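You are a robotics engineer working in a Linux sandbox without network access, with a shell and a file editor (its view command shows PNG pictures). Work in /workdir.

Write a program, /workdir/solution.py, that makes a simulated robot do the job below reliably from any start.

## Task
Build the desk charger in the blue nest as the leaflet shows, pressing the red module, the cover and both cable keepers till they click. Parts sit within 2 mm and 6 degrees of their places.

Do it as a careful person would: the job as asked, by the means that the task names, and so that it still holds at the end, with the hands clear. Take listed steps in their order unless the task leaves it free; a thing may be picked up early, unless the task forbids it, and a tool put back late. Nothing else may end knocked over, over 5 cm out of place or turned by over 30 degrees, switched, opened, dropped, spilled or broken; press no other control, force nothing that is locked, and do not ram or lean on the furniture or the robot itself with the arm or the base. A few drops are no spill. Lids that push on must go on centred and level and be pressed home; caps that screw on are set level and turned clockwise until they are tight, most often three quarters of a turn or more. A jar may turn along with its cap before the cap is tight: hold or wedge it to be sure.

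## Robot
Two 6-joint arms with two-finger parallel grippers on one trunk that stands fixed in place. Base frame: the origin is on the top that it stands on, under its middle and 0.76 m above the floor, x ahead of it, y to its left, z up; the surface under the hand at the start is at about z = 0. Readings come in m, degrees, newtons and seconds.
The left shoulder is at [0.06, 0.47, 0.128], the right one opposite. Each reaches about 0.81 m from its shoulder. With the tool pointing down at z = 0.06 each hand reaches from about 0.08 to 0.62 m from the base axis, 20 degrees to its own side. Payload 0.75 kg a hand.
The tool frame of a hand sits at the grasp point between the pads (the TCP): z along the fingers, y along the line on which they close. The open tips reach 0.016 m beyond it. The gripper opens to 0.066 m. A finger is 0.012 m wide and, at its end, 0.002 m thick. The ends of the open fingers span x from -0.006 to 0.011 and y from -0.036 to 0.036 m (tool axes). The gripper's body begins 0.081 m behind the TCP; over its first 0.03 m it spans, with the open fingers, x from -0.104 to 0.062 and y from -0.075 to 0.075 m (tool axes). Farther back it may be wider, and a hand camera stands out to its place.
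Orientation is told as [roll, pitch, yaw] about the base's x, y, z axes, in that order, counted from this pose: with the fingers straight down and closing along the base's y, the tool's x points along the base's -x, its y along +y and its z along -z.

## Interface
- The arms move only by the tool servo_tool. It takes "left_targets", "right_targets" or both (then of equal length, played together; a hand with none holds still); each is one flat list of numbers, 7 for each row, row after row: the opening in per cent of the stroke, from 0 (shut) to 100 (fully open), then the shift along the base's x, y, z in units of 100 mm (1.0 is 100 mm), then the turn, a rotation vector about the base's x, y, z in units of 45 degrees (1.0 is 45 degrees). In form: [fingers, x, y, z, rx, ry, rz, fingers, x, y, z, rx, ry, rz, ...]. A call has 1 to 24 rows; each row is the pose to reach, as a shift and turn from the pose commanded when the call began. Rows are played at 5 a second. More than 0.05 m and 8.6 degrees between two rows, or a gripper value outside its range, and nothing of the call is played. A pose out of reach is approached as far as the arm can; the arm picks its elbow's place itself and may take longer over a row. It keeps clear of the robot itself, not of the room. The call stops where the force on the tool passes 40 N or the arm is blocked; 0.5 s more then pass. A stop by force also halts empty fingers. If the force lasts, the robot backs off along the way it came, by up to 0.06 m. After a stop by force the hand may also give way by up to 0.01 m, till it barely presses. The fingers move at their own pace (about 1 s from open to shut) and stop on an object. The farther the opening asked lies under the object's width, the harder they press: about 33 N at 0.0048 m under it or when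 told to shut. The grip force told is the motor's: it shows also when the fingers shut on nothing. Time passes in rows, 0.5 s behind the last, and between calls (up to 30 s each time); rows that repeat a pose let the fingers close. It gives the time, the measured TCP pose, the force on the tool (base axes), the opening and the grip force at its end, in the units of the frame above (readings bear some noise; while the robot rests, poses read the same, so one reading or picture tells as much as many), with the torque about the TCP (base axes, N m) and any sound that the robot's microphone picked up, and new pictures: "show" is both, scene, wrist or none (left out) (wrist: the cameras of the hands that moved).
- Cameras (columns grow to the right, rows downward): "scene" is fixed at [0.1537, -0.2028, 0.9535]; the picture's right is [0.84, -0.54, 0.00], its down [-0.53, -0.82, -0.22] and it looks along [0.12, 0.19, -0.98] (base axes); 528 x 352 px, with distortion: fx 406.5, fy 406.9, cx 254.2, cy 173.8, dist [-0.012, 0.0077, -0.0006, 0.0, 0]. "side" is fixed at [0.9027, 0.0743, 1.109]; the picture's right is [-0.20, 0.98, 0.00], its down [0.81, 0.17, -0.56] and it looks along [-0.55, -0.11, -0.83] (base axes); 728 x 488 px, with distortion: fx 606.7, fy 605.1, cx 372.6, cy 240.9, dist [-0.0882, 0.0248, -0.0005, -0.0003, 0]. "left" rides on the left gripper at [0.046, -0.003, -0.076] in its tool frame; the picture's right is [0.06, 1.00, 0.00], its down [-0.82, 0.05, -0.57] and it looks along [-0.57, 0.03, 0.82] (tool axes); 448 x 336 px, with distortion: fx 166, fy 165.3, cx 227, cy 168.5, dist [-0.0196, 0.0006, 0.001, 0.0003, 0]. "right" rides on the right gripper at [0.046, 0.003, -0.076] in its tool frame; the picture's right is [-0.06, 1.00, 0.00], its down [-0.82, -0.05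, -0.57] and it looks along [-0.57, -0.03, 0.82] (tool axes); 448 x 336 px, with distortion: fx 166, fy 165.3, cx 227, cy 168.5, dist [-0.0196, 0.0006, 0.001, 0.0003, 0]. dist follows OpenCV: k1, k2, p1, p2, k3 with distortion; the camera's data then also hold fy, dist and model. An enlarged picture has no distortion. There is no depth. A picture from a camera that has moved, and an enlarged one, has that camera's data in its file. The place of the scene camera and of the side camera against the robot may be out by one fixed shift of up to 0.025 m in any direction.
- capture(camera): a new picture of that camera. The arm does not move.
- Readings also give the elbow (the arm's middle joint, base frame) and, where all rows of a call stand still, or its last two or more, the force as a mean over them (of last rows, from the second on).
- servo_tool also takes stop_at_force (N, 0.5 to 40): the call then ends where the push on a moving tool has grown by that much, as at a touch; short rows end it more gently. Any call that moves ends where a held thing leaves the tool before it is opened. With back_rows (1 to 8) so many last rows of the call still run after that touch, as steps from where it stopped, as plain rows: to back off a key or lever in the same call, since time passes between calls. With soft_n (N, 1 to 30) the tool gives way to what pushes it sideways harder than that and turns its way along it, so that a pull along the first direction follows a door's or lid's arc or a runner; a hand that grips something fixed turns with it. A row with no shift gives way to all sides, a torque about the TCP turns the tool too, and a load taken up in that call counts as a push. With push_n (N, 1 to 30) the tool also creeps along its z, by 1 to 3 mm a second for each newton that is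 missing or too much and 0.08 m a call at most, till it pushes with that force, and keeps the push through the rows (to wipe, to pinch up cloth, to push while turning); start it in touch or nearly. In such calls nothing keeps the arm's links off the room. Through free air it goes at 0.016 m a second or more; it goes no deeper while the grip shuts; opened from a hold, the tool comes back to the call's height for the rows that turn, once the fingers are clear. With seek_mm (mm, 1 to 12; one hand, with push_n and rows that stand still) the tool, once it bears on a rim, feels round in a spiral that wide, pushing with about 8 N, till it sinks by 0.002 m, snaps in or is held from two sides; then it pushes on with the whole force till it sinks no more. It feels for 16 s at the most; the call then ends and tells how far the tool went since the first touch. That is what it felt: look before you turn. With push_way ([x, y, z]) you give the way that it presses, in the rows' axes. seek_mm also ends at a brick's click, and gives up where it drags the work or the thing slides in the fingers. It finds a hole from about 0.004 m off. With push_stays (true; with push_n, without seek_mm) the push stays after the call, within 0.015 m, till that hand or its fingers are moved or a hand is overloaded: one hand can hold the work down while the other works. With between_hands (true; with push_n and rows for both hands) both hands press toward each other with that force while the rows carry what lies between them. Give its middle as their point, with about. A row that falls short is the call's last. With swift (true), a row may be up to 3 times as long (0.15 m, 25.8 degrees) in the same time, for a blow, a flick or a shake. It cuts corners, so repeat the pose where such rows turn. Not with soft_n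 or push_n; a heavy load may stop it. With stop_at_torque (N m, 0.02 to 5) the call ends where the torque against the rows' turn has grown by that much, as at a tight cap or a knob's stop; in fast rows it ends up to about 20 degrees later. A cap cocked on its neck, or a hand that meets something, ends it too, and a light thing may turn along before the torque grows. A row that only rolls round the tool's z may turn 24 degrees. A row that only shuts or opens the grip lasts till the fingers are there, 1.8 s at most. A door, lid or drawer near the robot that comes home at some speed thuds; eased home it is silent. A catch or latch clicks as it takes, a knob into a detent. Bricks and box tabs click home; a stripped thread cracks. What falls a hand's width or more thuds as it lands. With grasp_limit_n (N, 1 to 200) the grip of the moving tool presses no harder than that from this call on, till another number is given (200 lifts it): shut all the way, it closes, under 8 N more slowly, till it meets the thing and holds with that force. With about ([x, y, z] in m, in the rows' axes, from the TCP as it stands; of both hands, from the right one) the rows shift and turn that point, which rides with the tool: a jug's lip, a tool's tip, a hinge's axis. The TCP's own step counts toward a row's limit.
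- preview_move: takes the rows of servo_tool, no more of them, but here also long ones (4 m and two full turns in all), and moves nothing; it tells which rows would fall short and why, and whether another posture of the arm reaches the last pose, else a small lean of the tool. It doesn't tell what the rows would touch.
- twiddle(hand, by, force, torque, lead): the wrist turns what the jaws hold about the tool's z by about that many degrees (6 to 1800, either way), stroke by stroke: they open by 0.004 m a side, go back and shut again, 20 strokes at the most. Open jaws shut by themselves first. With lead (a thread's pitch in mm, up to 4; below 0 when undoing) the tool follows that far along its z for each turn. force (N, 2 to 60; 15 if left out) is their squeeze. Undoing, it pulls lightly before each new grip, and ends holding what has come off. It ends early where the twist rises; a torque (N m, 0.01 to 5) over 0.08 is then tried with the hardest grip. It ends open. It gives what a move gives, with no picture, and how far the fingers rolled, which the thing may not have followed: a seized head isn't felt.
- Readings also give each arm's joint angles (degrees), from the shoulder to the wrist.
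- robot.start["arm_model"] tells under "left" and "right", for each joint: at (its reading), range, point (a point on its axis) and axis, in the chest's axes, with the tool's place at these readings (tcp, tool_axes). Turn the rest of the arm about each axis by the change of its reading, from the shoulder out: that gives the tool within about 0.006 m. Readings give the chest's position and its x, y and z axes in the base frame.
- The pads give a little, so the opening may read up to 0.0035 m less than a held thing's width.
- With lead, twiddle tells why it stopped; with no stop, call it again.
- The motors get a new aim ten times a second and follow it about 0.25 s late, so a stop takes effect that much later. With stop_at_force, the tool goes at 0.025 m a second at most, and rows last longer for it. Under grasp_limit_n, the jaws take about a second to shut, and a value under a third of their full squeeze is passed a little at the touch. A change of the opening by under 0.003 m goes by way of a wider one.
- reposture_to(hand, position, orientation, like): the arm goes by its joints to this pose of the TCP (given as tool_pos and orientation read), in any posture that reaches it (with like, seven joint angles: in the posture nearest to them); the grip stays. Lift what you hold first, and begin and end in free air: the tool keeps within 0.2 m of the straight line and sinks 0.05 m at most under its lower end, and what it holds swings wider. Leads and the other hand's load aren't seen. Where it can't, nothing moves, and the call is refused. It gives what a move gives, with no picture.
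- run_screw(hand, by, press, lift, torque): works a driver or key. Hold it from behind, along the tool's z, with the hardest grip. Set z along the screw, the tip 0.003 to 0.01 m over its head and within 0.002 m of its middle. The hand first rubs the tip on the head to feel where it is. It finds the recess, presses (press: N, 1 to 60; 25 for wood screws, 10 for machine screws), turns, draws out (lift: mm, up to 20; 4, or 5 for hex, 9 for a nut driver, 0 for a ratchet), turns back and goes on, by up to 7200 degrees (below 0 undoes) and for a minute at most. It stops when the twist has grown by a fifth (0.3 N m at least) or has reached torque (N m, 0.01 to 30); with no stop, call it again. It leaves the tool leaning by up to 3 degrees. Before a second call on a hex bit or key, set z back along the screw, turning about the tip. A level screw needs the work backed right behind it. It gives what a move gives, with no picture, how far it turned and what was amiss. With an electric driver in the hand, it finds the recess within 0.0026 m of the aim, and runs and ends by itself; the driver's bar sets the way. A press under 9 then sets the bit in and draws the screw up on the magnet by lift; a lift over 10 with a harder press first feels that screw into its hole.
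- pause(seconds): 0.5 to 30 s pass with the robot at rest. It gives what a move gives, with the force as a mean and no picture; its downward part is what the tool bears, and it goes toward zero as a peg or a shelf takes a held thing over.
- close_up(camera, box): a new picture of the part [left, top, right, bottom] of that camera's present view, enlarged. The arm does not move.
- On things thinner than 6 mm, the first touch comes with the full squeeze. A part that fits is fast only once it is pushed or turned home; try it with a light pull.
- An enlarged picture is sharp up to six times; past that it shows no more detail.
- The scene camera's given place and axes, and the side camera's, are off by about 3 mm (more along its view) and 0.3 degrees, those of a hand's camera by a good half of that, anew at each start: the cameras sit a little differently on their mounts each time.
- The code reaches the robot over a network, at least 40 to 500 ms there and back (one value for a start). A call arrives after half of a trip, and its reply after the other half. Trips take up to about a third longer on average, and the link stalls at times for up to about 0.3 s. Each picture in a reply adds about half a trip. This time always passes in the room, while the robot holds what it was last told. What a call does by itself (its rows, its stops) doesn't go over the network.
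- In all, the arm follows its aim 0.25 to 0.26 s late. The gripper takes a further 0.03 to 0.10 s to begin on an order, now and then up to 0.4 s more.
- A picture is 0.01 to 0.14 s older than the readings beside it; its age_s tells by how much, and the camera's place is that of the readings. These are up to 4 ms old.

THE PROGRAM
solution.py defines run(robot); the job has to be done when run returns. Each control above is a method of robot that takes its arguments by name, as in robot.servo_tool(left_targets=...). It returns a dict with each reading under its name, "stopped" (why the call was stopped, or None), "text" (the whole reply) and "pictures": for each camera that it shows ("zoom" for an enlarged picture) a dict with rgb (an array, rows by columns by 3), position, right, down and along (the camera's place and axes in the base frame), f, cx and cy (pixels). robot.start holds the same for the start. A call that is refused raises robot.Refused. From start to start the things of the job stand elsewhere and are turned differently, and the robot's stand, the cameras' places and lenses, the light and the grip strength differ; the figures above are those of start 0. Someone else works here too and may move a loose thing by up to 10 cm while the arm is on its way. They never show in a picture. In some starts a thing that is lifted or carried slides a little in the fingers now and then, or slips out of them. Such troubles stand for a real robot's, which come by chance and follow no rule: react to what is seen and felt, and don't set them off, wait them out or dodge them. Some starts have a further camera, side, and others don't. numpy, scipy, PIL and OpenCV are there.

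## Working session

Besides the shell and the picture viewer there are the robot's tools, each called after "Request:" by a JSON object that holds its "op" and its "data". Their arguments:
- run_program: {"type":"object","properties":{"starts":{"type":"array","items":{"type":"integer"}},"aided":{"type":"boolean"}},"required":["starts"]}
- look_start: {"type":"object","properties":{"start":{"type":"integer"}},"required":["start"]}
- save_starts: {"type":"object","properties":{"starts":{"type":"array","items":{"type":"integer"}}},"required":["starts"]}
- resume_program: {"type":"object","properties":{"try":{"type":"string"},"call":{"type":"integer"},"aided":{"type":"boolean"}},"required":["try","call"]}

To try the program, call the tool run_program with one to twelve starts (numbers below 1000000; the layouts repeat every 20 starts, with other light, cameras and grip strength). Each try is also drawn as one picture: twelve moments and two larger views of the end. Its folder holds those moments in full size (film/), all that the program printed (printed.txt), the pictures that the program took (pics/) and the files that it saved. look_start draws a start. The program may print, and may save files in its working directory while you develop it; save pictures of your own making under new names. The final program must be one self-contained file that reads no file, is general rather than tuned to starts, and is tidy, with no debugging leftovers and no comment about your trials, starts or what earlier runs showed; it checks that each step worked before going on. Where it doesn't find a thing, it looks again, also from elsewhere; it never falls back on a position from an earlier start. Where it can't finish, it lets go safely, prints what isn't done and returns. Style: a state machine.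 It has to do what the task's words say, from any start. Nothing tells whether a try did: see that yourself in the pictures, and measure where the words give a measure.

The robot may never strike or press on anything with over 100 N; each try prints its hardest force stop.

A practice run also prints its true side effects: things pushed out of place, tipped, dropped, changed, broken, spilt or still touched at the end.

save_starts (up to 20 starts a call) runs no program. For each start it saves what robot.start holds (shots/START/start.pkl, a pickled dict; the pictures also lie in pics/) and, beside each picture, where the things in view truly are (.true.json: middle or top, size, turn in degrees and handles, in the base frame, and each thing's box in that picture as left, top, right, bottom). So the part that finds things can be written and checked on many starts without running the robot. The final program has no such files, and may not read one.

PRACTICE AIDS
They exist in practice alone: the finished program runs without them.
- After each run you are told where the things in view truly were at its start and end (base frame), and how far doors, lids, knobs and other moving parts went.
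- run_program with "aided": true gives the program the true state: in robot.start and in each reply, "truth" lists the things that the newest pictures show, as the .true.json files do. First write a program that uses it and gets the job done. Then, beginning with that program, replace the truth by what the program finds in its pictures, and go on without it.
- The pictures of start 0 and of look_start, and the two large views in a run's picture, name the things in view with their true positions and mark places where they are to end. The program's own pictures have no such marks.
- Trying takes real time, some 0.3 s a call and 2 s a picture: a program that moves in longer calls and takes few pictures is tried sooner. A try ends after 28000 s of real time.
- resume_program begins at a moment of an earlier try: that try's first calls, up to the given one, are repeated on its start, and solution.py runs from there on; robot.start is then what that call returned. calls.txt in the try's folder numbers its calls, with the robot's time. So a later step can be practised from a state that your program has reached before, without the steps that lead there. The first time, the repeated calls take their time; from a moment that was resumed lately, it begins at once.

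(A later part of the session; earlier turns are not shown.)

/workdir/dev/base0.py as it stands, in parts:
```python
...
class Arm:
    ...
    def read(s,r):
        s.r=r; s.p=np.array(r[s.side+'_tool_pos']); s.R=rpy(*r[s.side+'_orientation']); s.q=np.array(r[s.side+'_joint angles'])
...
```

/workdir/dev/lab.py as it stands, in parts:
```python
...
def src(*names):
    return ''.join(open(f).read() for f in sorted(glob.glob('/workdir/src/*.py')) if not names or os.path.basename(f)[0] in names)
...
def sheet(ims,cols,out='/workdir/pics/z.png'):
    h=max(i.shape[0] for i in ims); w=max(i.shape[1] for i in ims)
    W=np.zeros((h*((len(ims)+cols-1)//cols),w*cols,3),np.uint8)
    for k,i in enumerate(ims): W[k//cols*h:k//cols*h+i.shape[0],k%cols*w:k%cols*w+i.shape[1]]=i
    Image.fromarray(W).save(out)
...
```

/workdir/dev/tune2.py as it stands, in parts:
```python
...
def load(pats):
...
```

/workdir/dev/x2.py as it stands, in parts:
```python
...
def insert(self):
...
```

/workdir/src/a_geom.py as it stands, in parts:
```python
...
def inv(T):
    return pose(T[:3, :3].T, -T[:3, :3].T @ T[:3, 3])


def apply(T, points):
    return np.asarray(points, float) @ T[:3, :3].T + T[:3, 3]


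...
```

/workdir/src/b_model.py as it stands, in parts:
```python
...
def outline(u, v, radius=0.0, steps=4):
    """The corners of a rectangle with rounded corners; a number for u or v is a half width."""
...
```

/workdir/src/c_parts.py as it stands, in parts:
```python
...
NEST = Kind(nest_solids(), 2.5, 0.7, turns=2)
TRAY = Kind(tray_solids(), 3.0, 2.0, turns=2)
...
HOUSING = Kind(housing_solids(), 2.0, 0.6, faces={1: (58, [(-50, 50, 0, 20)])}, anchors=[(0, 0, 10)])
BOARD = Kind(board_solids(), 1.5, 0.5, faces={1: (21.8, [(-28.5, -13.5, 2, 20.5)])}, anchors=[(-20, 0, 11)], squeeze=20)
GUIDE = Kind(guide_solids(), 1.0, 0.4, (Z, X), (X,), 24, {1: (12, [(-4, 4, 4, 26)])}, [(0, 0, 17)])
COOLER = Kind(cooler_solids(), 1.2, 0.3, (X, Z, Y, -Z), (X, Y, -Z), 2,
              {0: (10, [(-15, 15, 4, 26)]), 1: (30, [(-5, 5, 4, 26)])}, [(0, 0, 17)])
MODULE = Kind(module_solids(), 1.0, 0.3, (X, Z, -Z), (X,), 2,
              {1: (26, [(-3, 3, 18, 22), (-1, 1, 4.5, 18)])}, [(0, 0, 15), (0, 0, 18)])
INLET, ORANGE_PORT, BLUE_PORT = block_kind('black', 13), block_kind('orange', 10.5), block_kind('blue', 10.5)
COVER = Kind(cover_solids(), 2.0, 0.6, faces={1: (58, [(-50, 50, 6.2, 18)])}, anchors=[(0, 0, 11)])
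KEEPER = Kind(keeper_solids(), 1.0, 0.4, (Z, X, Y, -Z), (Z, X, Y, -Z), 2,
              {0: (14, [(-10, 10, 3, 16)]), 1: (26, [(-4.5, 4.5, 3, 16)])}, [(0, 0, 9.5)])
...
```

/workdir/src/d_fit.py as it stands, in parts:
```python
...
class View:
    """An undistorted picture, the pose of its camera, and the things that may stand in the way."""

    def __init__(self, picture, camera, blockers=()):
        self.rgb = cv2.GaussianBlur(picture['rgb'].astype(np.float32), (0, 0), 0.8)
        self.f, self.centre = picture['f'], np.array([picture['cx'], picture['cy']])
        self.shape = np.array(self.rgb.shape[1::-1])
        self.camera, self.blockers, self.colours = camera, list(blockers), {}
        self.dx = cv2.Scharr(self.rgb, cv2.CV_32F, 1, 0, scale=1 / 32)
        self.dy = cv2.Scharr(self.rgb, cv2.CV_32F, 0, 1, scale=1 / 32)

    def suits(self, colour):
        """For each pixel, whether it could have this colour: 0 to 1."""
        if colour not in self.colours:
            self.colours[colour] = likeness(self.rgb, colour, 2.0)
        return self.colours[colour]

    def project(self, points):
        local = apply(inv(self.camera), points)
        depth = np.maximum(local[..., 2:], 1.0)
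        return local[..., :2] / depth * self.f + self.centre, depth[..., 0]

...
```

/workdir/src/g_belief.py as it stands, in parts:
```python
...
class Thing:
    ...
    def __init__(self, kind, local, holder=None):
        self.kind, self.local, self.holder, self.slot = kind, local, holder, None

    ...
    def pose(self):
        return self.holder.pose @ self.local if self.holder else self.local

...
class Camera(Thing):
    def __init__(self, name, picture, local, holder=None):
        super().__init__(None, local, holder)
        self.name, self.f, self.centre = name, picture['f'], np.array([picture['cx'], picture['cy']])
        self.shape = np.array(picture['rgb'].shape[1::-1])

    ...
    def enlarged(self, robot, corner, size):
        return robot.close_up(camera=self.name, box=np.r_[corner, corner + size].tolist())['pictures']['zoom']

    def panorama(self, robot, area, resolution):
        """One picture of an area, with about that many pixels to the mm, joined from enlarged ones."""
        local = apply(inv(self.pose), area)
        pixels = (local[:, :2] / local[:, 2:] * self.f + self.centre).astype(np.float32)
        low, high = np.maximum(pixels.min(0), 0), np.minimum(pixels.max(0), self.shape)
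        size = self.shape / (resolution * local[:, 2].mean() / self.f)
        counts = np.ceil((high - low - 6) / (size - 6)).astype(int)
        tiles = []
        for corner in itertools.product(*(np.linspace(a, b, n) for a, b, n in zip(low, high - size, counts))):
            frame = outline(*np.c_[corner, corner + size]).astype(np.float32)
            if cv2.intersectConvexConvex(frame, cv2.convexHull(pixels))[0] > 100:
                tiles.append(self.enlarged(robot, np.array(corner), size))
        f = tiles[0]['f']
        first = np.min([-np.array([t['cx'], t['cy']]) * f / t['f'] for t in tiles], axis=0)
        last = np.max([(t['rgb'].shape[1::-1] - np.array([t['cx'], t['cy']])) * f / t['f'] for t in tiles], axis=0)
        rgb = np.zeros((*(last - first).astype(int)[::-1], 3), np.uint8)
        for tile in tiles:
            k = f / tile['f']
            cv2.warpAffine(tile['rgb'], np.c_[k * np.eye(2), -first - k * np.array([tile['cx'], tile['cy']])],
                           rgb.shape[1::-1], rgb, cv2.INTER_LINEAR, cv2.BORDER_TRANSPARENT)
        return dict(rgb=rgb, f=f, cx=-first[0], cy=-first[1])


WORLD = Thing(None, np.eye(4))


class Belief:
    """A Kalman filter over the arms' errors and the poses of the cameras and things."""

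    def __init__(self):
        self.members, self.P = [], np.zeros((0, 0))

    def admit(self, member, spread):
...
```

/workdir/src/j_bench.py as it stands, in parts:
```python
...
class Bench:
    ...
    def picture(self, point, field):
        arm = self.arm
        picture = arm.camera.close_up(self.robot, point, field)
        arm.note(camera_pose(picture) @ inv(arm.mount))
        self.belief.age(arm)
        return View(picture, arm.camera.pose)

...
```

Request:
{"op": "run_program", "data": {"starts": [30,31,32,33,34,35,36,37,38,39], "aided": true}}

```text
start 30: the program ran to its end; ended at 19 s after 19 calls; force stops 0; side effects: none; picture: runs/021_start30/film.png
truly, at the start (base frame, m): assembly nest middle [0.188, -0.068, 0.011], turned -63.0 degrees; lower housing middle [0.457, 0.04, 0.02], turned -90.0 degrees; main board middle [0.426, -0.2, 0.023], turned 38.0 degrees; mains inlet middle [0.345, 0.005, 0.023], turned 60.0 degrees; blue port block middle [0.295, -0.269, 0.011], turned -133.0 degrees; orange port block middle [0.23, 0.087, 0.011], turned -11.0 degrees; cooling block middle [0.522, -0.214, 0.005], turned 166.0 degrees; light guide middle [0.307, -0.314, 0.016], turned -9.0 degrees; control module middle [0.523, -0.171, 0.003], turned 158.0 degrees; top cover middle [0.457, -0.088, 0.018], turned -90.0 degrees; cable keeper middle [0.282, -0.193, 0.007], turned -148.0 degrees; cable keeper middle [0.268, 0.072, 0.008], turned 142.0 degrees; closing jig middle [0.33, 0.17, 0.021], turned -90.0 degrees; screwed charger board middle [0.475, 0.17, 0.02], turned -80.0 degrees; kit tray middle [0.395, -0.072, 0.006], turned -90.0 degrees; fitted charger board middle [0.291, 0.284, 0.01], turned -50.0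 degrees
truly, at the end (base frame, m): assembly nest middle [0.188, -0.068, 0.011], turned -63.0 degrees; lower housing middle [0.457, 0.04, 0.02], turned -90.0 degrees; main board middle [0.426, -0.2, 0.023], turned 38.0 degrees; mains inlet middle [0.345, 0.005, 0.023], turned 60.0 degrees; blue port block middle [0.295, -0.269, 0.011], turned -133.0 degrees; orange port block middle [0.23, 0.087, 0.011], turned -11.0 degrees; cooling block middle [0.522, -0.214, 0.005], turned 166.0 degrees; light guide middle [0.307, -0.314, 0.016], turned -9.0 degrees; control module middle [0.523, -0.171, 0.003], turned 158.0 degrees; top cover middle [0.457, -0.088, 0.018], turned -90.0 degrees; cable keeper middle [0.282, -0.193, 0.007], turned -148.0 degrees; cable keeper middle [0.268, 0.072, 0.008], turned 142.0 degrees; usb test plug middle [0.203, 0.475, 0.004], turned -90.0 degrees; fitted charger board middle [0.267, 0.386, 0.01], turned -105.0 degrees; tester power button middle [0.244, 0.525, 0.027], slid to -0.0 (shut 0.0, open 0.003); charger middle [0.278, 0.383, 0.01], turned -105.0 degrees
truly, parts that move: feeder side door turns from 0 (shut) to 110 (open) degrees: 0 at the start, 0 to 0 on the way, 0 at the end; tester power button slides from 0 (shut) to 3 (open) mm: -0 at the start, -0 to -0 on the way, -0 at the end
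tiles 12 (1166, 1425, 3) ['scene', 'right', 'left', 'side']

start 31: the program ran to its end; ended at 15 s after 16 calls; force stops 0; side effects: none; picture: runs/021_start31/film.png
truly, at the start (base frame, m): assembly nest middle [0.195, 0.067, 0.011], turned 174.0 degrees; lower housing middle [0.435, 0.219, 0.022], turned 178.0 degrees; main board middle [0.455, -0.05, 0.022], turned -90.0 degrees; mains inlet middle [0.227, 0.198, 0.011], turned -109.0 degrees; blue port block middle [0.365, 0.003, 0.023], turned -26.0 degrees; orange port block middle [0.518, -0.057, 0.011], turned 20.0 degrees; cooling block middle [0.27, -0.098, 0.005], turned -150.0 degrees; light guide middle [0.269, -0.034, 0.006], turned 90.0 degrees; control module middle [0.213, 0.25, 0.003], turned -116.0 degrees; top cover middle [0.457, 0.062, 0.018], turned -90.0 degrees; cable keeper middle [0.218, -0.093, 0.008], turned 174.0 degrees; cable keeper middle [0.399, 0.114, 0.02], turned 168.0 degrees; closing jig middle [0.33, 0.32, 0.021], turned -90.0 degrees; screwed charger board middle [0.475, 0.32, 0.02], turned -80.0 degrees; screwed charger board middle [0.49, 0.41, 0.02], turned -110.0 degrees; charger middle [0.301, 0.442, 0.01], turned -50.0 degrees
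truly, at the end (base frame, m): assembly nest middle [0.195, 0.067, 0.011], turned 174.0 degrees; lower housing middle [0.435, 0.219, 0.022], turned 178.0 degrees; main board middle [0.455, -0.05, 0.022], turned -90.0 degrees; mains inlet middle [0.227, 0.198, 0.011], turned -109.0 degrees; blue port block middle [0.365, 0.003, 0.023], turned -26.0 degrees; orange port block middle [0.518, -0.057, 0.011], turned 20.0 degrees; cooling block middle [0.27, -0.098, 0.005], turned -150.0 degrees; light guide middle [0.269, -0.034, 0.006], turned 90.0 degrees; control module middle [0.213, 0.25, 0.003], turned -116.0 degrees; top cover middle [0.457, 0.062, 0.018], turned -90.0 degrees; cable keeper middle [0.218, -0.093, 0.008], turned 174.0 degrees; cable keeper middle [0.399, 0.114, 0.02], turned 168.0 degrees; electric screwdriver middle [0.268, -0.37, 0.02], turned -33.0 degrees; fitted charger board middle [0.291, 0.434, 0.01], turned -50.0 degrees
truly, parts that move: feeder side door turns from 0 (shut) to 110 (open) degrees: 0 at the start, 0 to 0 on the way, 0 at the end; direction switch slides from 0 (shut) to 12 (open) mm: 0 at the start, 0 to 0 on the way, 0 at the end
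tiles 9 (856, 1291, 3) ['scene', 'right', 'left', 'side']

start 32: the program ran to its end; ended at 15 s after 18 calls; force stops 0; side effects: none; picture: runs/021_start32/film.png
truly, at the start (base frame, m): assembly nest middle [0.21, -0.009, 0.011], turned -96.0 degrees; lower housing middle [0.457, 0.09, 0.02], turned -90.0 degrees; main board middle [0.455, -0.15, 0.022], turned -90.0 degrees; mains inlet middle [0.371, 0.136, 0.023], turned 75.0 degrees; blue port block middle [0.512, -0.133, 0.011], turned -45.0 degrees; orange port block middle [0.24, 0.147, 0.011], turned -109.0 degrees; cooling block middle [0.213, -0.224, 0.005], turned -162.0 degrees; light guide middle [0.185, 0.116, 0.016], turned -114.0 degrees; control module middle [0.2, -0.15, 0.003], turned 127.0 degrees; top cover middle [0.457, -0.038, 0.018], turned -90.0 degrees; cable keeper middle [0.364, -0.069, 0.02], turned 180.0 degrees; cable keeper middle [0.279, -0.12, 0.007], turned -21.0 degrees; closing jig middle [0.33, 0.22, 0.021], turned -90.0 degrees; torn foam tray middle [0.446, -0.294, 0.01], turned -105.0 degrees; kit tray middle [0.395, -0.022, 0.006], turned -90.0 degrees; screwed charger board middle [0.475, 0.22, 0.02], turned -80.0 degrees
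truly, at the end (base frame, m): assembly nest middle [0.21, -0.009, 0.011], turned -96.0 degrees; lower housing middle [0.457, 0.09, 0.02], turned -90.0 degrees; main board middle [0.455, -0.15, 0.022], turned -90.0 degrees; mains inlet middle [0.371, 0.136, 0.023], turned 75.0 degrees; blue port block middle [0.512, -0.133, 0.011], turned -45.0 degrees; orange port block middle [0.24, 0.147, 0.011], turned -109.0 degrees; cooling block middle [0.213, -0.224, 0.005], turned -162.0 degrees; light guide middle [0.185, 0.116, 0.016], turned -114.0 degrees; control module middle [0.2, -0.15, 0.003], turned 127.0 degrees; top cover middle [0.457, -0.038, 0.018], turned -90.0 degrees; cable keeper middle [0.364, -0.069, 0.02], turned 180.0 degrees; cable keeper middle [0.279, -0.12, 0.007], turned -21.0 degrees; usb test plug middle [0.203, 0.525, 0.004], turned -90.0 degrees; fitted charger board middle [0.267, 0.436, 0.01], turned -105.0 degrees; electric screwdriver middle [0.268, -0.47, 0.02], turned -33.0 degrees; charger middle [0.278, 0.433, 0.01], turned -105.0 degrees
truly, parts that move: feeder side door turns from 0 (shut) to 110 (open) degrees: 0 at the start, 0 to 0 on the way, 0 at the end
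tiles 11 (1234, 1426, 3) ['scene', 'right', 'left', 'side']

start 33: the program ran to its end; ended at 15 s after 16 calls; force stops 0; side effects: none; picture: runs/021_start33/film.png
truly, at the start (base frame, m): assembly nest middle [0.23, 0.089, 0.011], turned -92.0 degrees; lower housing middle [0.457, 0.19, 0.02], turned -90.0 degrees; main board middle [0.455, -0.05, 0.022], turned -90.0 degrees; mains inlet middle [0.334, 0.084, 0.023], turned -92.0 degrees; blue port block middle [0.223, -0.059, 0.011], turned -101.0 degrees; orange port block middle [0.384, -0.014, 0.023], turned 99.0 degrees; cooling block middle [0.267, -0.07, 0.005], turned 163.0 degrees; light guide middle [0.327, -0.042, 0.024], turned 39.0 degrees; control module middle [0.269, 0.221, 0.003], turned -40.0 degrees; top cover middle [0.457, 0.062, 0.018], turned -90.0 degrees; cable keeper middle [0.319, 0.136, 0.02], turned -59.0 degrees; cable keeper middle [0.316, -0.111, 0.011], turned 151.0 degrees; screwed charger board middle [0.475, 0.32, 0.02], turned -80.0 degrees; closing jig middle [0.33, 0.32, 0.021], turned -90.0 degrees; torn foam tray middle [0.446, -0.194, 0.01], turned -105.0 degrees; screwed charger board middle [0.49, 0.41, 0.02], turned -110.0 degrees
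truly, at the end (base frame, m): assembly nest middle [0.23, 0.089, 0.011], turned -92.0 degrees; lower housing middle [0.457, 0.19, 0.02], turned -90.0 degrees; main board middle [0.455, -0.05, 0.022], turned -90.0 degrees; mains inlet middle [0.334, 0.084, 0.023], turned -92.0 degrees; blue port block middle [0.223, -0.059, 0.011], turned -101.0 degrees; orange port block middle [0.384, -0.014, 0.023], turned 99.0 degrees; cooling block middle [0.267, -0.07, 0.005], turned 163.0 degrees; light guide middle [0.327, -0.042, 0.024], turned 39.0 degrees; control module middle [0.269, 0.221, 0.003], turned -40.0 degrees; top cover middle [0.457, 0.062, 0.018], turned -90.0 degrees; cable keeper middle [0.319, 0.136, 0.02], turned -59.0 degrees; cable keeper middle [0.316, -0.111, 0.011], turned 151.0 degrees; electric screwdriver middle [0.268, -0.37, 0.02], turned -33.0 degrees; fitted charger board middle [0.291, 0.434, 0.01], turned -50.0 degrees; fitted charger board middle [0.267, 0.536, 0.01], turned -105.0 degrees; usb test plug middle [0.203, 0.625, 0.004], turned -90.0 degrees
truly, parts that move: feeder side door turns from 0 (shut) to 110 (open) degrees: 0 at the start, 0 to 0 on the way, 0 at the end
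tiles 9 (780, 1299, 3) ['scene', 'right', 'left', 'side']

start 34: the program ran to its end; ended at 18 s after 16 calls; force stops 0; side effects: none; picture: runs/021_start34/film.png
truly, at the start (base frame, m): assembly nest middle [0.175, -0.053, 0.011], turned -106.0 degrees; lower housing middle [0.457, 0.14, 0.02], turned -90.0 degrees; main board middle [0.503, -0.095, 0.02], turned 91.0 degrees; mains inlet middle [0.223, 0.091, 0.011], turned 179.0 degrees; blue port block middle [0.322, 0.129, 0.023], turned 176.0 degrees; orange port block middle [0.283, 0.145, 0.011], turned -93.0 degrees; cooling block middle [0.507, 0.091, 0.009], turned -180.0 degrees; light guide middle [0.519, -0.029, 0.016], turned 147.0 degrees; control module middle [0.349, 0.214, 0.003], turned 160.0 degrees; top cover middle [0.457, 0.012, 0.018], turned -90.0 degrees; cable keeper middle [0.348, -0.158, 0.011], turned 180.0 degrees; cable keeper middle [0.364, 0.139, 0.02], turned -105.0 degrees; closing jig middle [0.33, 0.27, 0.021], turned -90.0 degrees; screwed charger board middle [0.475, 0.27, 0.02], turned -80.0 degrees; kit tray middle [0.395, 0.028, 0.006], turned -90.0 degrees; torn foam tray middle [0.446, -0.244, 0.01], turned -105.0 degrees
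truly, at the end (base frame, m): assembly nest middle [0.175, -0.053, 0.011], turned -106.0 degrees; lower housing middle [0.457, 0.14, 0.02], turned -90.0 degrees; main board middle [0.503, -0.095, 0.02], turned 91.0 degrees; mains inlet middle [0.223, 0.091, 0.011], turned 179.0 degrees; blue port block middle [0.322, 0.129, 0.023], turned 176.0 degrees; orange port block middle [0.283, 0.145, 0.011], turned -93.0 degrees; cooling block middle [0.507, 0.091, 0.009], turned -180.0 degrees; light guide middle [0.519, -0.029, 0.016], turned 147.0 degrees; control module middle [0.349, 0.214, 0.003], turned 160.0 degrees; top cover middle [0.457, 0.012, 0.018], turned -90.0 degrees; cable keeper middle [0.348, -0.158, 0.011], turned 180.0 degrees; cable keeper middle [0.364, 0.139, 0.02], turned -105.0 degrees; electric screwdriver middle [0.268, -0.42, 0.02], turned -33.0 degrees; usb test plug middle [0.203, 0.575, 0.004], turned -90.0 degrees; fitted charger board middle [0.267, 0.486, 0.01], turned -105.0 degrees; fitted charger board middle [0.291, 0.384, 0.01], turned -50.0 degrees
truly, parts that move: feeder side door turns from 0 (shut) to 110 (open) degrees: 0 at the start, 0 to 0 on the way, 0 at the end
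tiles 9 (797, 1322, 3) ['scene', 'right', 'left', 'side']

start 35: the program ran to its end; ended at 15 s after 18 calls; force stops 0; side effects: none; picture: runs/021_start35/film.png
truly, at the start (base frame, m): assembly nest middle [0.187, -0.093, 0.011], turned -118.0 degrees; lower housing middle [0.457, 0.09, 0.02], turned -90.0 degrees; main board middle [0.343, -0.123, 0.023], turned 83.0 degrees; mains inlet middle [0.273, 0.039, 0.011], turned -101.0 degrees; blue port block middle [0.516, 0.035, 0.011], turned 178.0 degrees; orange port block middle [0.467, -0.143, 0.022], turned -38.0 degrees; cooling block middle [0.179, 0.087, 0.005], turned 63.0 degrees; light guide middle [0.51, 0.215, 0.016], turned 82.0 degrees; control module middle [0.417, 0.229, 0.003], turned 147.0 degrees; top cover middle [0.457, -0.038, 0.018], turned -90.0 degrees; cable keeper middle [0.389, 0.17, 0.007], turned 68.0 degrees; cable keeper middle [0.252, 0.149, 0.008], turned 117.0 degrees; closing jig middle [0.33, 0.22, 0.021], turned -90.0 degrees; kit tray middle [0.395, -0.022, 0.006], turned -90.0 degrees; feeder side door middle [0.445, -0.459, 0.271], turned to 0.0 degrees (shut 0.0, open 110.0); torn foam tray middle [0.446, -0.294, 0.01], turned -105.0 degrees
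truly, at the end (base frame, m): assembly nest middle [0.187, -0.093, 0.011], turned -118.0 degrees; lower housing middle [0.457, 0.09, 0.02], turned -90.0 degrees; main board middle [0.343, -0.123, 0.023], turned 83.0 degrees; mains inlet middle [0.273, 0.039, 0.011], turned -101.0 degrees; blue port block middle [0.516, 0.035, 0.011], turned 178.0 degrees; orange port block middle [0.467, -0.143, 0.022], turned -38.0 degrees; cooling block middle [0.179, 0.087, 0.005], turned 63.0 degrees; light guide middle [0.51, 0.215, 0.016], turned 82.0 degrees; control module middle [0.417, 0.229, 0.003], turned 147.0 degrees; top cover middle [0.457, -0.038, 0.018], turned -90.0 degrees; cable keeper middle [0.389, 0.17, 0.007], turned 68.0 degrees; cable keeper middle [0.252, 0.149, 0.008], turned 117.0 degrees; usb test plug middle [0.203, 0.525, 0.004], turned -90.0 degrees; electric screwdriver middle [0.268, -0.47, 0.02], turned -33.0 degrees; fitted charger board middle [0.267, 0.436, 0.01], turned -105.0 degrees; charger middle [0.278, 0.433, 0.01], turned -105.0 degrees
truly, parts that move: feeder side door turns from 0 (shut) to 110 (open) degrees: 0 at the start, 0 to 0 on the way, 0 at the end
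tiles 11 (1266, 1429, 3) ['scene', 'right', 'left', 'side']

start 36: the program ran to its end; ended at 15 s after 19 calls; force stops 0; side effects: none; picture: runs/021_start36/film.png
truly, at the start (base frame, m): assembly nest middle [0.175, -0.026, 0.011], turned -96.0 degrees; lower housing middle [0.457, 0.09, 0.02], turned -90.0 degrees; main board middle [0.288, 0.006, 0.021], turned 47.0 degrees; mains inlet middle [0.342, -0.112, 0.023], turned 54.0 degrees; blue port block middle [0.277, -0.173, 0.011], turned 3.0 degrees; orange port block middle [0.397, -0.007, 0.023], turned 93.0 degrees; cooling block middle [0.206, -0.148, 0.005], turned -71.0 degrees; light guide middle [0.215, 0.097, 0.016], turned -84.0 degrees; control module middle [0.256, 0.119, 0.003], turned 5.0 degrees; top cover middle [0.457, -0.038, 0.018], turned -90.0 degrees; cable keeper middle [0.26, -0.257, 0.008], turned -27.0 degrees; cable keeper middle [0.299, 0.144, 0.02], turned 101.0 degrees; kit tray middle [0.395, -0.022, 0.006], turned -90.0 degrees; closing jig middle [0.33, 0.22, 0.021], turned -90.0 degrees; feeder side door middle [0.445, -0.459, 0.271], turned to 0.0 degrees (shut 0.0, open 110.0); screwed charger board middle [0.475, 0.22, 0.02], turned -80.0 degrees
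truly, at the end (base frame, m): assembly nest middle [0.175, -0.026, 0.011], turned -96.0 degrees; lower housing middle [0.457, 0.09, 0.02], turned -90.0 degrees; main board middle [0.288, 0.006, 0.021], turned 47.0 degrees; mains inlet middle [0.342, -0.112, 0.023], turned 54.0 degrees; blue port block middle [0.277, -0.173, 0.011], turned 3.0 degrees; orange port block middle [0.397, -0.007, 0.023], turned 93.0 degrees; cooling block middle [0.206, -0.148, 0.005], turned -71.0 degrees; light guide middle [0.215, 0.097, 0.016], turned -84.0 degrees; control module middle [0.256, 0.119, 0.003], turned 5.0 degrees; top cover middle [0.457, -0.038, 0.018], turned -90.0 degrees; cable keeper middle [0.26, -0.257, 0.008], turned -27.0 degrees; cable keeper middle [0.299, 0.144, 0.02], turned 101.0 degrees; usb test plug middle [0.203, 0.525, 0.004], turned -90.0 degrees; electric screwdriver middle [0.268, -0.47, 0.02], turned -33.0 degrees
truly, parts that move: feeder side door turns from 0 (shut) to 110 (open) degrees: 0 at the start, 0 to 0 on the way, 0 at the end
tiles 12 (1143, 1409, 3) ['scene', 'right', 'left', 'side']

start 37: the program ran to its end; ended at 15 s after 16 calls; force stops 0; side effects: none; picture: runs/021_start37/film.png
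truly, at the start (base frame, m): assembly nest middle [0.17, -0.055, 0.011], turned -96.0 degrees; lower housing middle [0.457, 0.04, 0.02], turned -90.0 degrees; main board middle [0.47, -0.22, 0.023], turned 169.0 degrees; mains inlet middle [0.283, -0.262, 0.011], turned 14.0 degrees; blue port block middle [0.332, 0.095, 0.023], turned -100.0 degrees; orange port block middle [0.216, -0.194, 0.011], turned -109.0 degrees; cooling block middle [0.264, -0.14, 0.005], turned 79.0 degrees; light guide middle [0.392, 0.12, 0.016], turned -27.0 degrees; control module middle [0.26, 0.024, 0.003], turned 51.0 degrees; top cover middle [0.457, -0.088, 0.018], turned -90.0 degrees; cable keeper middle [0.261, -0.205, 0.008], turned 54.0 degrees; cable keeper middle [0.377, -0.077, 0.02], turned 51.0 degrees; charger shell middle [0.473, 0.49, 0.014], turned -85.0 degrees; charger shell middle [0.473, 0.435, 0.014], turned -91.0 degrees; usb test lead middle [0.338, 0.436, 0.003]; charger shell middle [0.473, 0.546, 0.014], turned -86.0 degrees
truly, at the end (base frame, m): assembly nest middle [0.17, -0.055, 0.011], turned -96.0 degrees; lower housing middle [0.457, 0.04, 0.02], turned -90.0 degrees; main board middle [0.47, -0.22, 0.023], turned 169.0 degrees; mains inlet middle [0.283, -0.262, 0.011], turned 14.0 degrees; blue port block middle [0.332, 0.095, 0.023], turned -100.0 degrees; orange port block middle [0.216, -0.194, 0.011], turned -109.0 degrees; cooling block middle [0.264, -0.14, 0.005], turned 79.0 degrees; light guide middle [0.392, 0.12, 0.016], turned -27.0 degrees; control module middle [0.26, 0.024, 0.003], turned 51.0 degrees; top cover middle [0.457, -0.088, 0.018], turned -90.0 degrees; cable keeper middle [0.261, -0.205, 0.008], turned 54.0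 degrees; cable keeper middle [0.377, -0.077, 0.02], turned 51.0 degrees; usb test plug middle [0.203, 0.475, 0.004], turned -90.0 degrees; fitted charger board middle [0.267, 0.386, 0.01], turned -105.0 degrees; tester power button middle [0.244, 0.525, 0.027], slid to -0.0 (shut 0.0, open 0.003); charger middle [0.278, 0.383, 0.01], turned -105.0 degrees
truly, parts that move: feeder side door turns from 0 (shut) to 110 (open) degrees: 0 at the start, 0 to 0 on the way, 0 at the end; counter reset button slides from 0 (shut) to 3 (open) mm: -0 at the start, -0 to -0 on the way, -0 at the end; tester power button slides from 0 (shut) to 3 (open) mm: -0 at the start, -0 to -0 on the way, -0 at the end
tiles 9 (806, 1231, 3) ['scene', 'right', 'left', 'side']

start 38: the program ran to its end; ended at 19 s after 16 calls; force stops 0; side effects: none; picture: runs/021_start38/film.png
truly, at the start (base frame, m): assembly nest middle [0.18, 0.058, 0.011], turned -158.0 degrees; lower housing middle [0.457, 0.19, 0.02], turned -90.0 degrees; main board middle [0.455, -0.05, 0.022], turned -90.0 degrees; mains inlet middle [0.33, -0.009, 0.023], turned 152.0 degrees; blue port block middle [0.389, 0.273, 0.009], turned 22.0 degrees; orange port block middle [0.285, -0.119, 0.009], turned -33.0 degrees; cooling block middle [0.517, 0.014, 0.005], turned 29.0 degrees; light guide middle [0.38, 0.126, 0.026], turned -92.0 degrees; control module middle [0.242, -0.059, 0.003], turned -71.0 degrees; top cover middle [0.457, 0.062, 0.018], turned -90.0 degrees; cable keeper middle [0.191, 0.199, 0.008], turned -45.0 degrees; cable keeper middle [0.287, -0.168, 0.008], turned -11.0 degrees; closing jig middle [0.33, 0.32, 0.021], turned -90.0 degrees; torn foam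 tray middle [0.446, -0.194, 0.01], turned -105.0 degrees; kit tray middle [0.395, 0.078, 0.006], turned -90.0 degrees; screwed charger board middle [0.475, 0.32, 0.02], turned -80.0 degrees
truly, at the end (base frame, m): assembly nest middle [0.18, 0.058, 0.011], turned -158.0 degrees; lower housing middle [0.457, 0.19, 0.02], turned -90.0 degrees; main board middle [0.455, -0.05, 0.022], turned -90.0 degrees; mains inlet middle [0.33, -0.009, 0.023], turned 152.0 degrees; blue port block middle [0.389, 0.273, 0.009], turned 22.0 degrees; orange port block middle [0.285, -0.119, 0.009], turned -33.0 degrees; cooling block middle [0.517, 0.014, 0.005], turned 29.0 degrees; light guide middle [0.38, 0.126, 0.026], turned -92.0 degrees; control module middle [0.242, -0.059, 0.003], turned -71.0 degrees; top cover middle [0.457, 0.062, 0.018], turned -90.0 degrees; cable keeper middle [0.191, 0.199, 0.008], turned -45.0 degrees; cable keeper middle [0.287, -0.168, 0.008], turned -11.0 degrees; direction switch middle [0.242, -0.478, 0.02], slid to 0.0 (shut 0.0, open 0.012); electric screwdriver middle [0.268, -0.37, 0.02], turned -33.0 degrees
truly, parts that move: feeder side door turns from 0 (shut) to 110 (open) degrees: 0 at the start, 0 to 0 on the way, 0 at the end; direction switch slides from 0 (shut) to 12 (open) mm: 0 at the start, 0 to 0 on the way, 0 at the end
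tiles 9 (825, 1293, 3) ['scene', 'right', 'left', 'side']

start 39: the program ran to its end; ended at 18 s after 19 calls; force stops 0; side effects: none; picture: runs/021_start39/film.png
truly, at the start (base frame, m): assembly nest middle [0.202, 0.098, 0.011], turned -111.0 degrees; lower housing middle [0.457, 0.09, 0.02], turned -90.0 degrees; main board middle [0.455, -0.15, 0.022], turned -90.0 degrees; mains inlet middle [0.4, 0.134, 0.023], turned 158.0 degrees; blue port block middle [0.241, -0.1, 0.011], turned -3.0 degrees; orange port block middle [0.366, -0.005, 0.023], turned -149.0 degrees; cooling block middle [0.182, -0.075, 0.005], turned -165.0 degrees; light guide middle [0.513, -0.055, 0.016], turned 82.0 degrees; control module middle [0.233, -0.162, 0.003], turned -17.0 degrees; top cover middle [0.457, -0.038, 0.018], turned -90.0 degrees; cable keeper middle [0.326, -0.13, 0.02], turned -15.0 degrees; cable keeper middle [0.517, 0.041, 0.008], turned 77.0 degrees; kit tray middle [0.395, -0.022, 0.006], turned -90.0 degrees; closing jig middle [0.33, 0.22, 0.021], turned -90.0 degrees; fitted charger board middle [0.291, 0.334, 0.01], turned -50.0 degrees; screwed charger board middle [0.475, 0.22, 0.02], turned -80.0 degrees
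truly, at the end (base frame, m): assembly nest middle [0.202, 0.098, 0.011], turned -111.0 degrees; lower housing middle [0.457, 0.09, 0.02], turned -90.0 degrees; main board middle [0.455, -0.15, 0.022], turned -90.0 degrees; mains inlet middle [0.4, 0.134, 0.023], turned 158.0 degrees; blue port block middle [0.241, -0.1, 0.011], turned -3.0 degrees; orange port block middle [0.366, -0.005, 0.023], turned -149.0 degrees; cooling block middle [0.182, -0.075, 0.005], turned -165.0 degrees; light guide middle [0.513, -0.055, 0.016], turned 82.0 degrees; control module middle [0.233, -0.162, 0.003], turned -17.0 degrees; top cover middle [0.457, -0.038, 0.018], turned -90.0 degrees; cable keeper middle [0.326, -0.13, 0.02], turned -15.0 degrees; cable keeper middle [0.517, 0.041, 0.008], turned 77.0 degrees; usb test plug middle [0.203, 0.525, 0.004], turned -90.0 degrees; fitted charger board middle [0.267, 0.436, 0.01], turned -105.0 degrees; charger middle [0.278, 0.433, 0.01], turned -105.0 degrees; electric screwdriver middle [0.268, -0.47, 0.02], turned -33.0 degrees
tiles 12 (1022, 1372, 3) ['scene', 'right', 'left', 'side']
```

View /workdir/runs/020_start25/pano.png

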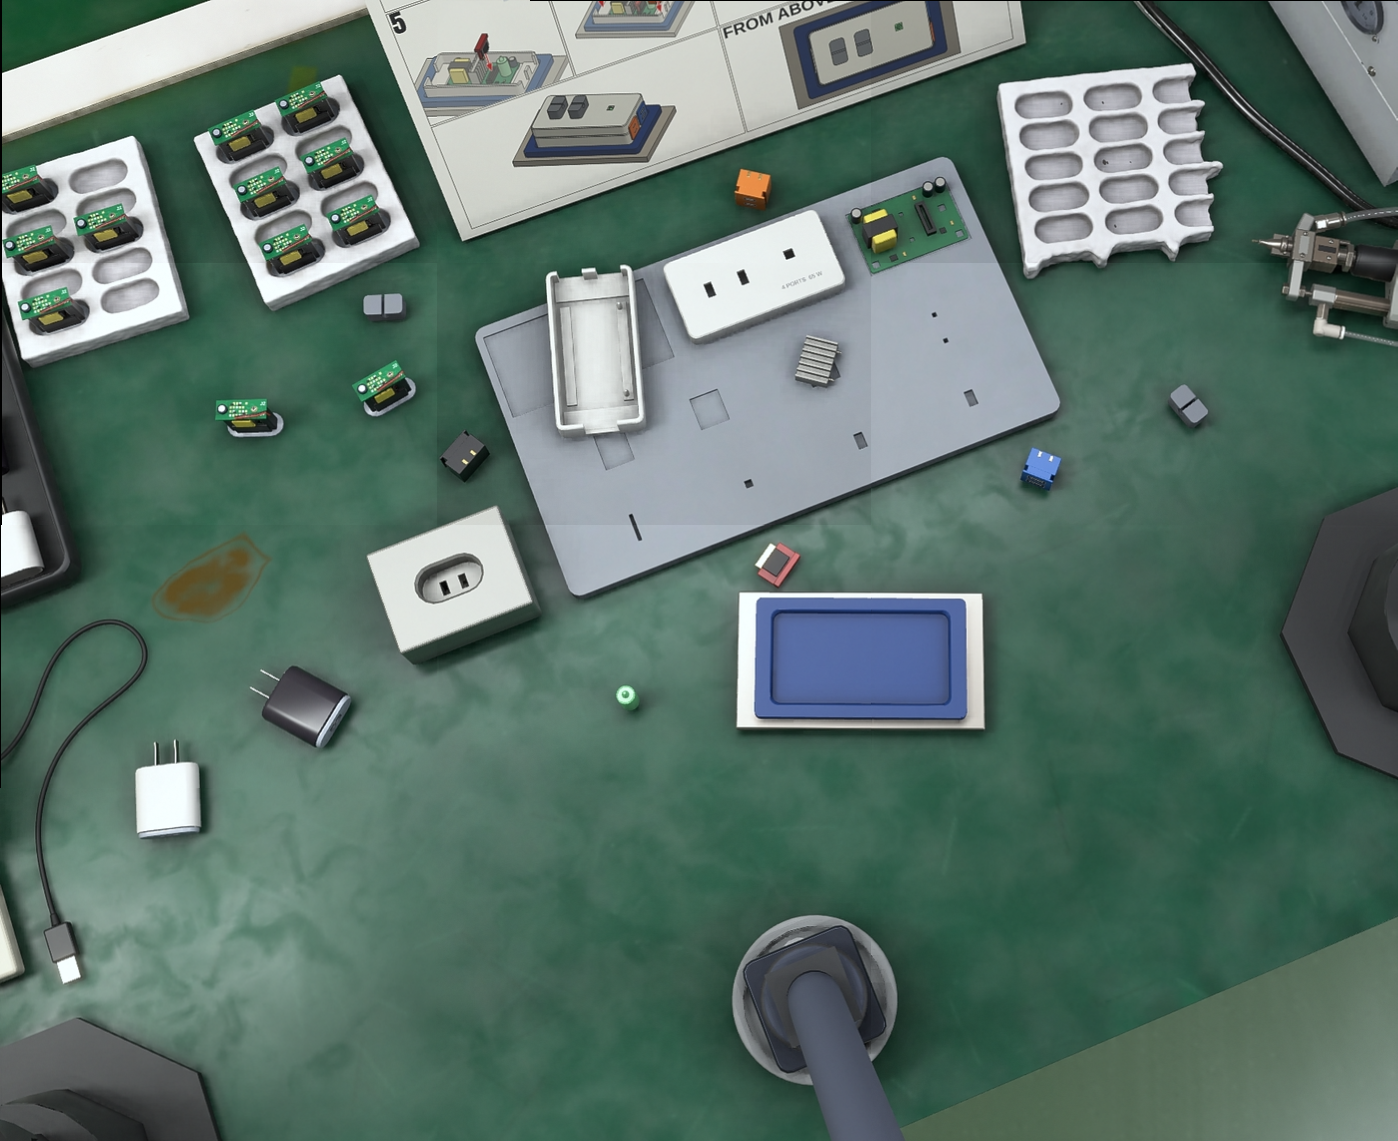

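```bash
cd /workdir; python - <<'E'
p='src/g_belief.py'; s=open(p).read()
a=s.index('    def panorama'); b=s.index('WORLD = ')
s=s[:a]+'''    def panorama(self, robot, area, resolution):
        """A view of a level area as if the camera looked straight down, joined from enlarged pictures."""
        local = apply(inv(self.pose), area)
        pixels = (local[:, :2] / local[:, 2:] * self.f + self.centre).astype(np.float32)
        low, high = np.maximum(pixels.min(0), 0), np.minimum(pixels.max(0), self.shape)
        size = self.shape / (resolution * local[:, 2].mean() / self.f)
        counts = np.ceil((high - low - 6) / (size - 6)).astype(int)
        tiles = []
        for corner in itertools.product(*(np.linspace(a, b, n) for a, b, n in zip(low, high - size, counts))):
            frame = outline(*np.c_[corner, corner + size]).astype(np.float32)
            if cv2.intersectConvexConvex(frame, cv2.convexHull(pixels))[0] > 100:
                tiles.append(self.enlarged(robot, np.array(corner), size))
        return top_view(tiles, self, area, resolution)


def top_view(tiles, source, area, resolution):
    """Joins pictures from one camera; rows of the result run along y and columns along x."""
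    def lens(picture):
        return np.array([[picture['f'], 0, picture['cx']], [0, picture['f'], picture['cy']], [0, 0, 1]])

    camera = pose(np.c_[Y, X, -Z], source.pose[:3, 3])
    cy, cx, _ = (camera[:3, 3] - area.min(0)) * resolution
    top = dict(f=camera[2, 3] * resolution, cx=cx, cy=cy)
    total = np.zeros((*(np.ptp(area[:, :2], axis=0) * resolution).astype(int), 4), np.float32)
    for tile in tiles:
        fade = np.outer(*(np.minimum(np.arange(n), np.arange(n)[::-1]) for n in tile['rgb'].shape[:2])).astype(np.float32)
        warp = lens(top) @ (inv(camera) @ source.pose)[:3, :3] @ np.linalg.inv(lens(tile))
        total += cv2.warpPerspective(np.dstack([tile['rgb'] * fade[..., None], fade]), warp, total.shape[1::-1])
    return View(dict(top, rgb=total[..., :3] / (total[..., 3:] + 1e-6)), camera, source)


'''+s[b:]
open(p,'w').write(s)

p='src/d_fit.py'; s=open(p).read()
s=s.replace('''    def __init__(self, picture, camera, blockers=()):
        self.rgb = cv2.GaussianBlur(picture['rgb'].astype(np.float32), (0, 0), 0.8)
''','''    def __init__(self, picture, camera, source=None):
        self.picture, self.source = picture, source
        self.mount = inv(source.pose) @ camera if source else None
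        self.rgb = cv2.GaussianBlur(picture['rgb'].astype(np.float32), (0, 0), 0.8)
''').replace("self.camera, self.blockers, self.colours = camera, list(blockers), {}","self.camera, self.blockers, self.colours = camera, [], {}")
s=s.replace('''    def suits(self, colour):''','''    def crop(self, point, field):
        """The part of the view that shows a field that wide round a point."""
        pixel, depth = self.project(point)
        half = field / 2 * self.f / depth
        (u0, v0), (u1, v1) = np.clip(pixel - half, 0, self.shape - 16).astype(int), np.clip(pixel + half, 16, self.shape).astype(int)
        part = View(dict(rgb=self.picture['rgb'][v0:v1, u0:u1], f=self.f, cx=self.centre[0] - u0, cy=self.centre[1] - v0), self.camera)
        part.blockers = self.blockers
        return part

    def suits(self, colour):''')
open(p,'w').write(s)
E
cat > dev/t_pano.py <<'E'
import sys; sys.path.insert(0,'/workdir/dev')
from lab import *
exec(src())
TN = {'lower housing': HOUSING, 'main board': BOARD, 'light guide': GUIDE, 'cooling block': COOLER, 'control module': MODULE, 'mains inlet': INLET,
      'orange port block': ORANGE_PORT, 'blue port block': BLUE_PORT, 'top cover': COVER, 'cable keeper': KEEPER, 'assembly nest': NEST, 'kit tray': TRAY}
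NM={v:k for k,v in TN.items()}
AREA=np.c_[outline((70, 590), (-420, 380)), np.zeros(4)]
def get(s):
    d=glob.glob('/workdir/runs/02[01]_start%d'%s)[0]; e=pickle.load(open(d+'/pano.pkl','rb'))
    e['rgb']=np.array(Image.open(d+'/pano.png'))
    cam=Camera('scene',e,e['camera'])
    return cam,e
E
cat > /tmp/a.py <<'E'
exec(open('/workdir/dev/t_pano.py').read())
ims=[]
for s in (34,37,28,39):
    cam,e=get(s); v=top_view([e],cam,AREA,1.5); ims.append(cv2.resize(v.picture['rgb'].astype(np.uint8),None,fx=.6,fy=.6,interpolation=cv2.INTER_AREA))
sheet(ims,2)
E
python /tmp/a.py
```

```text
(no output)
```

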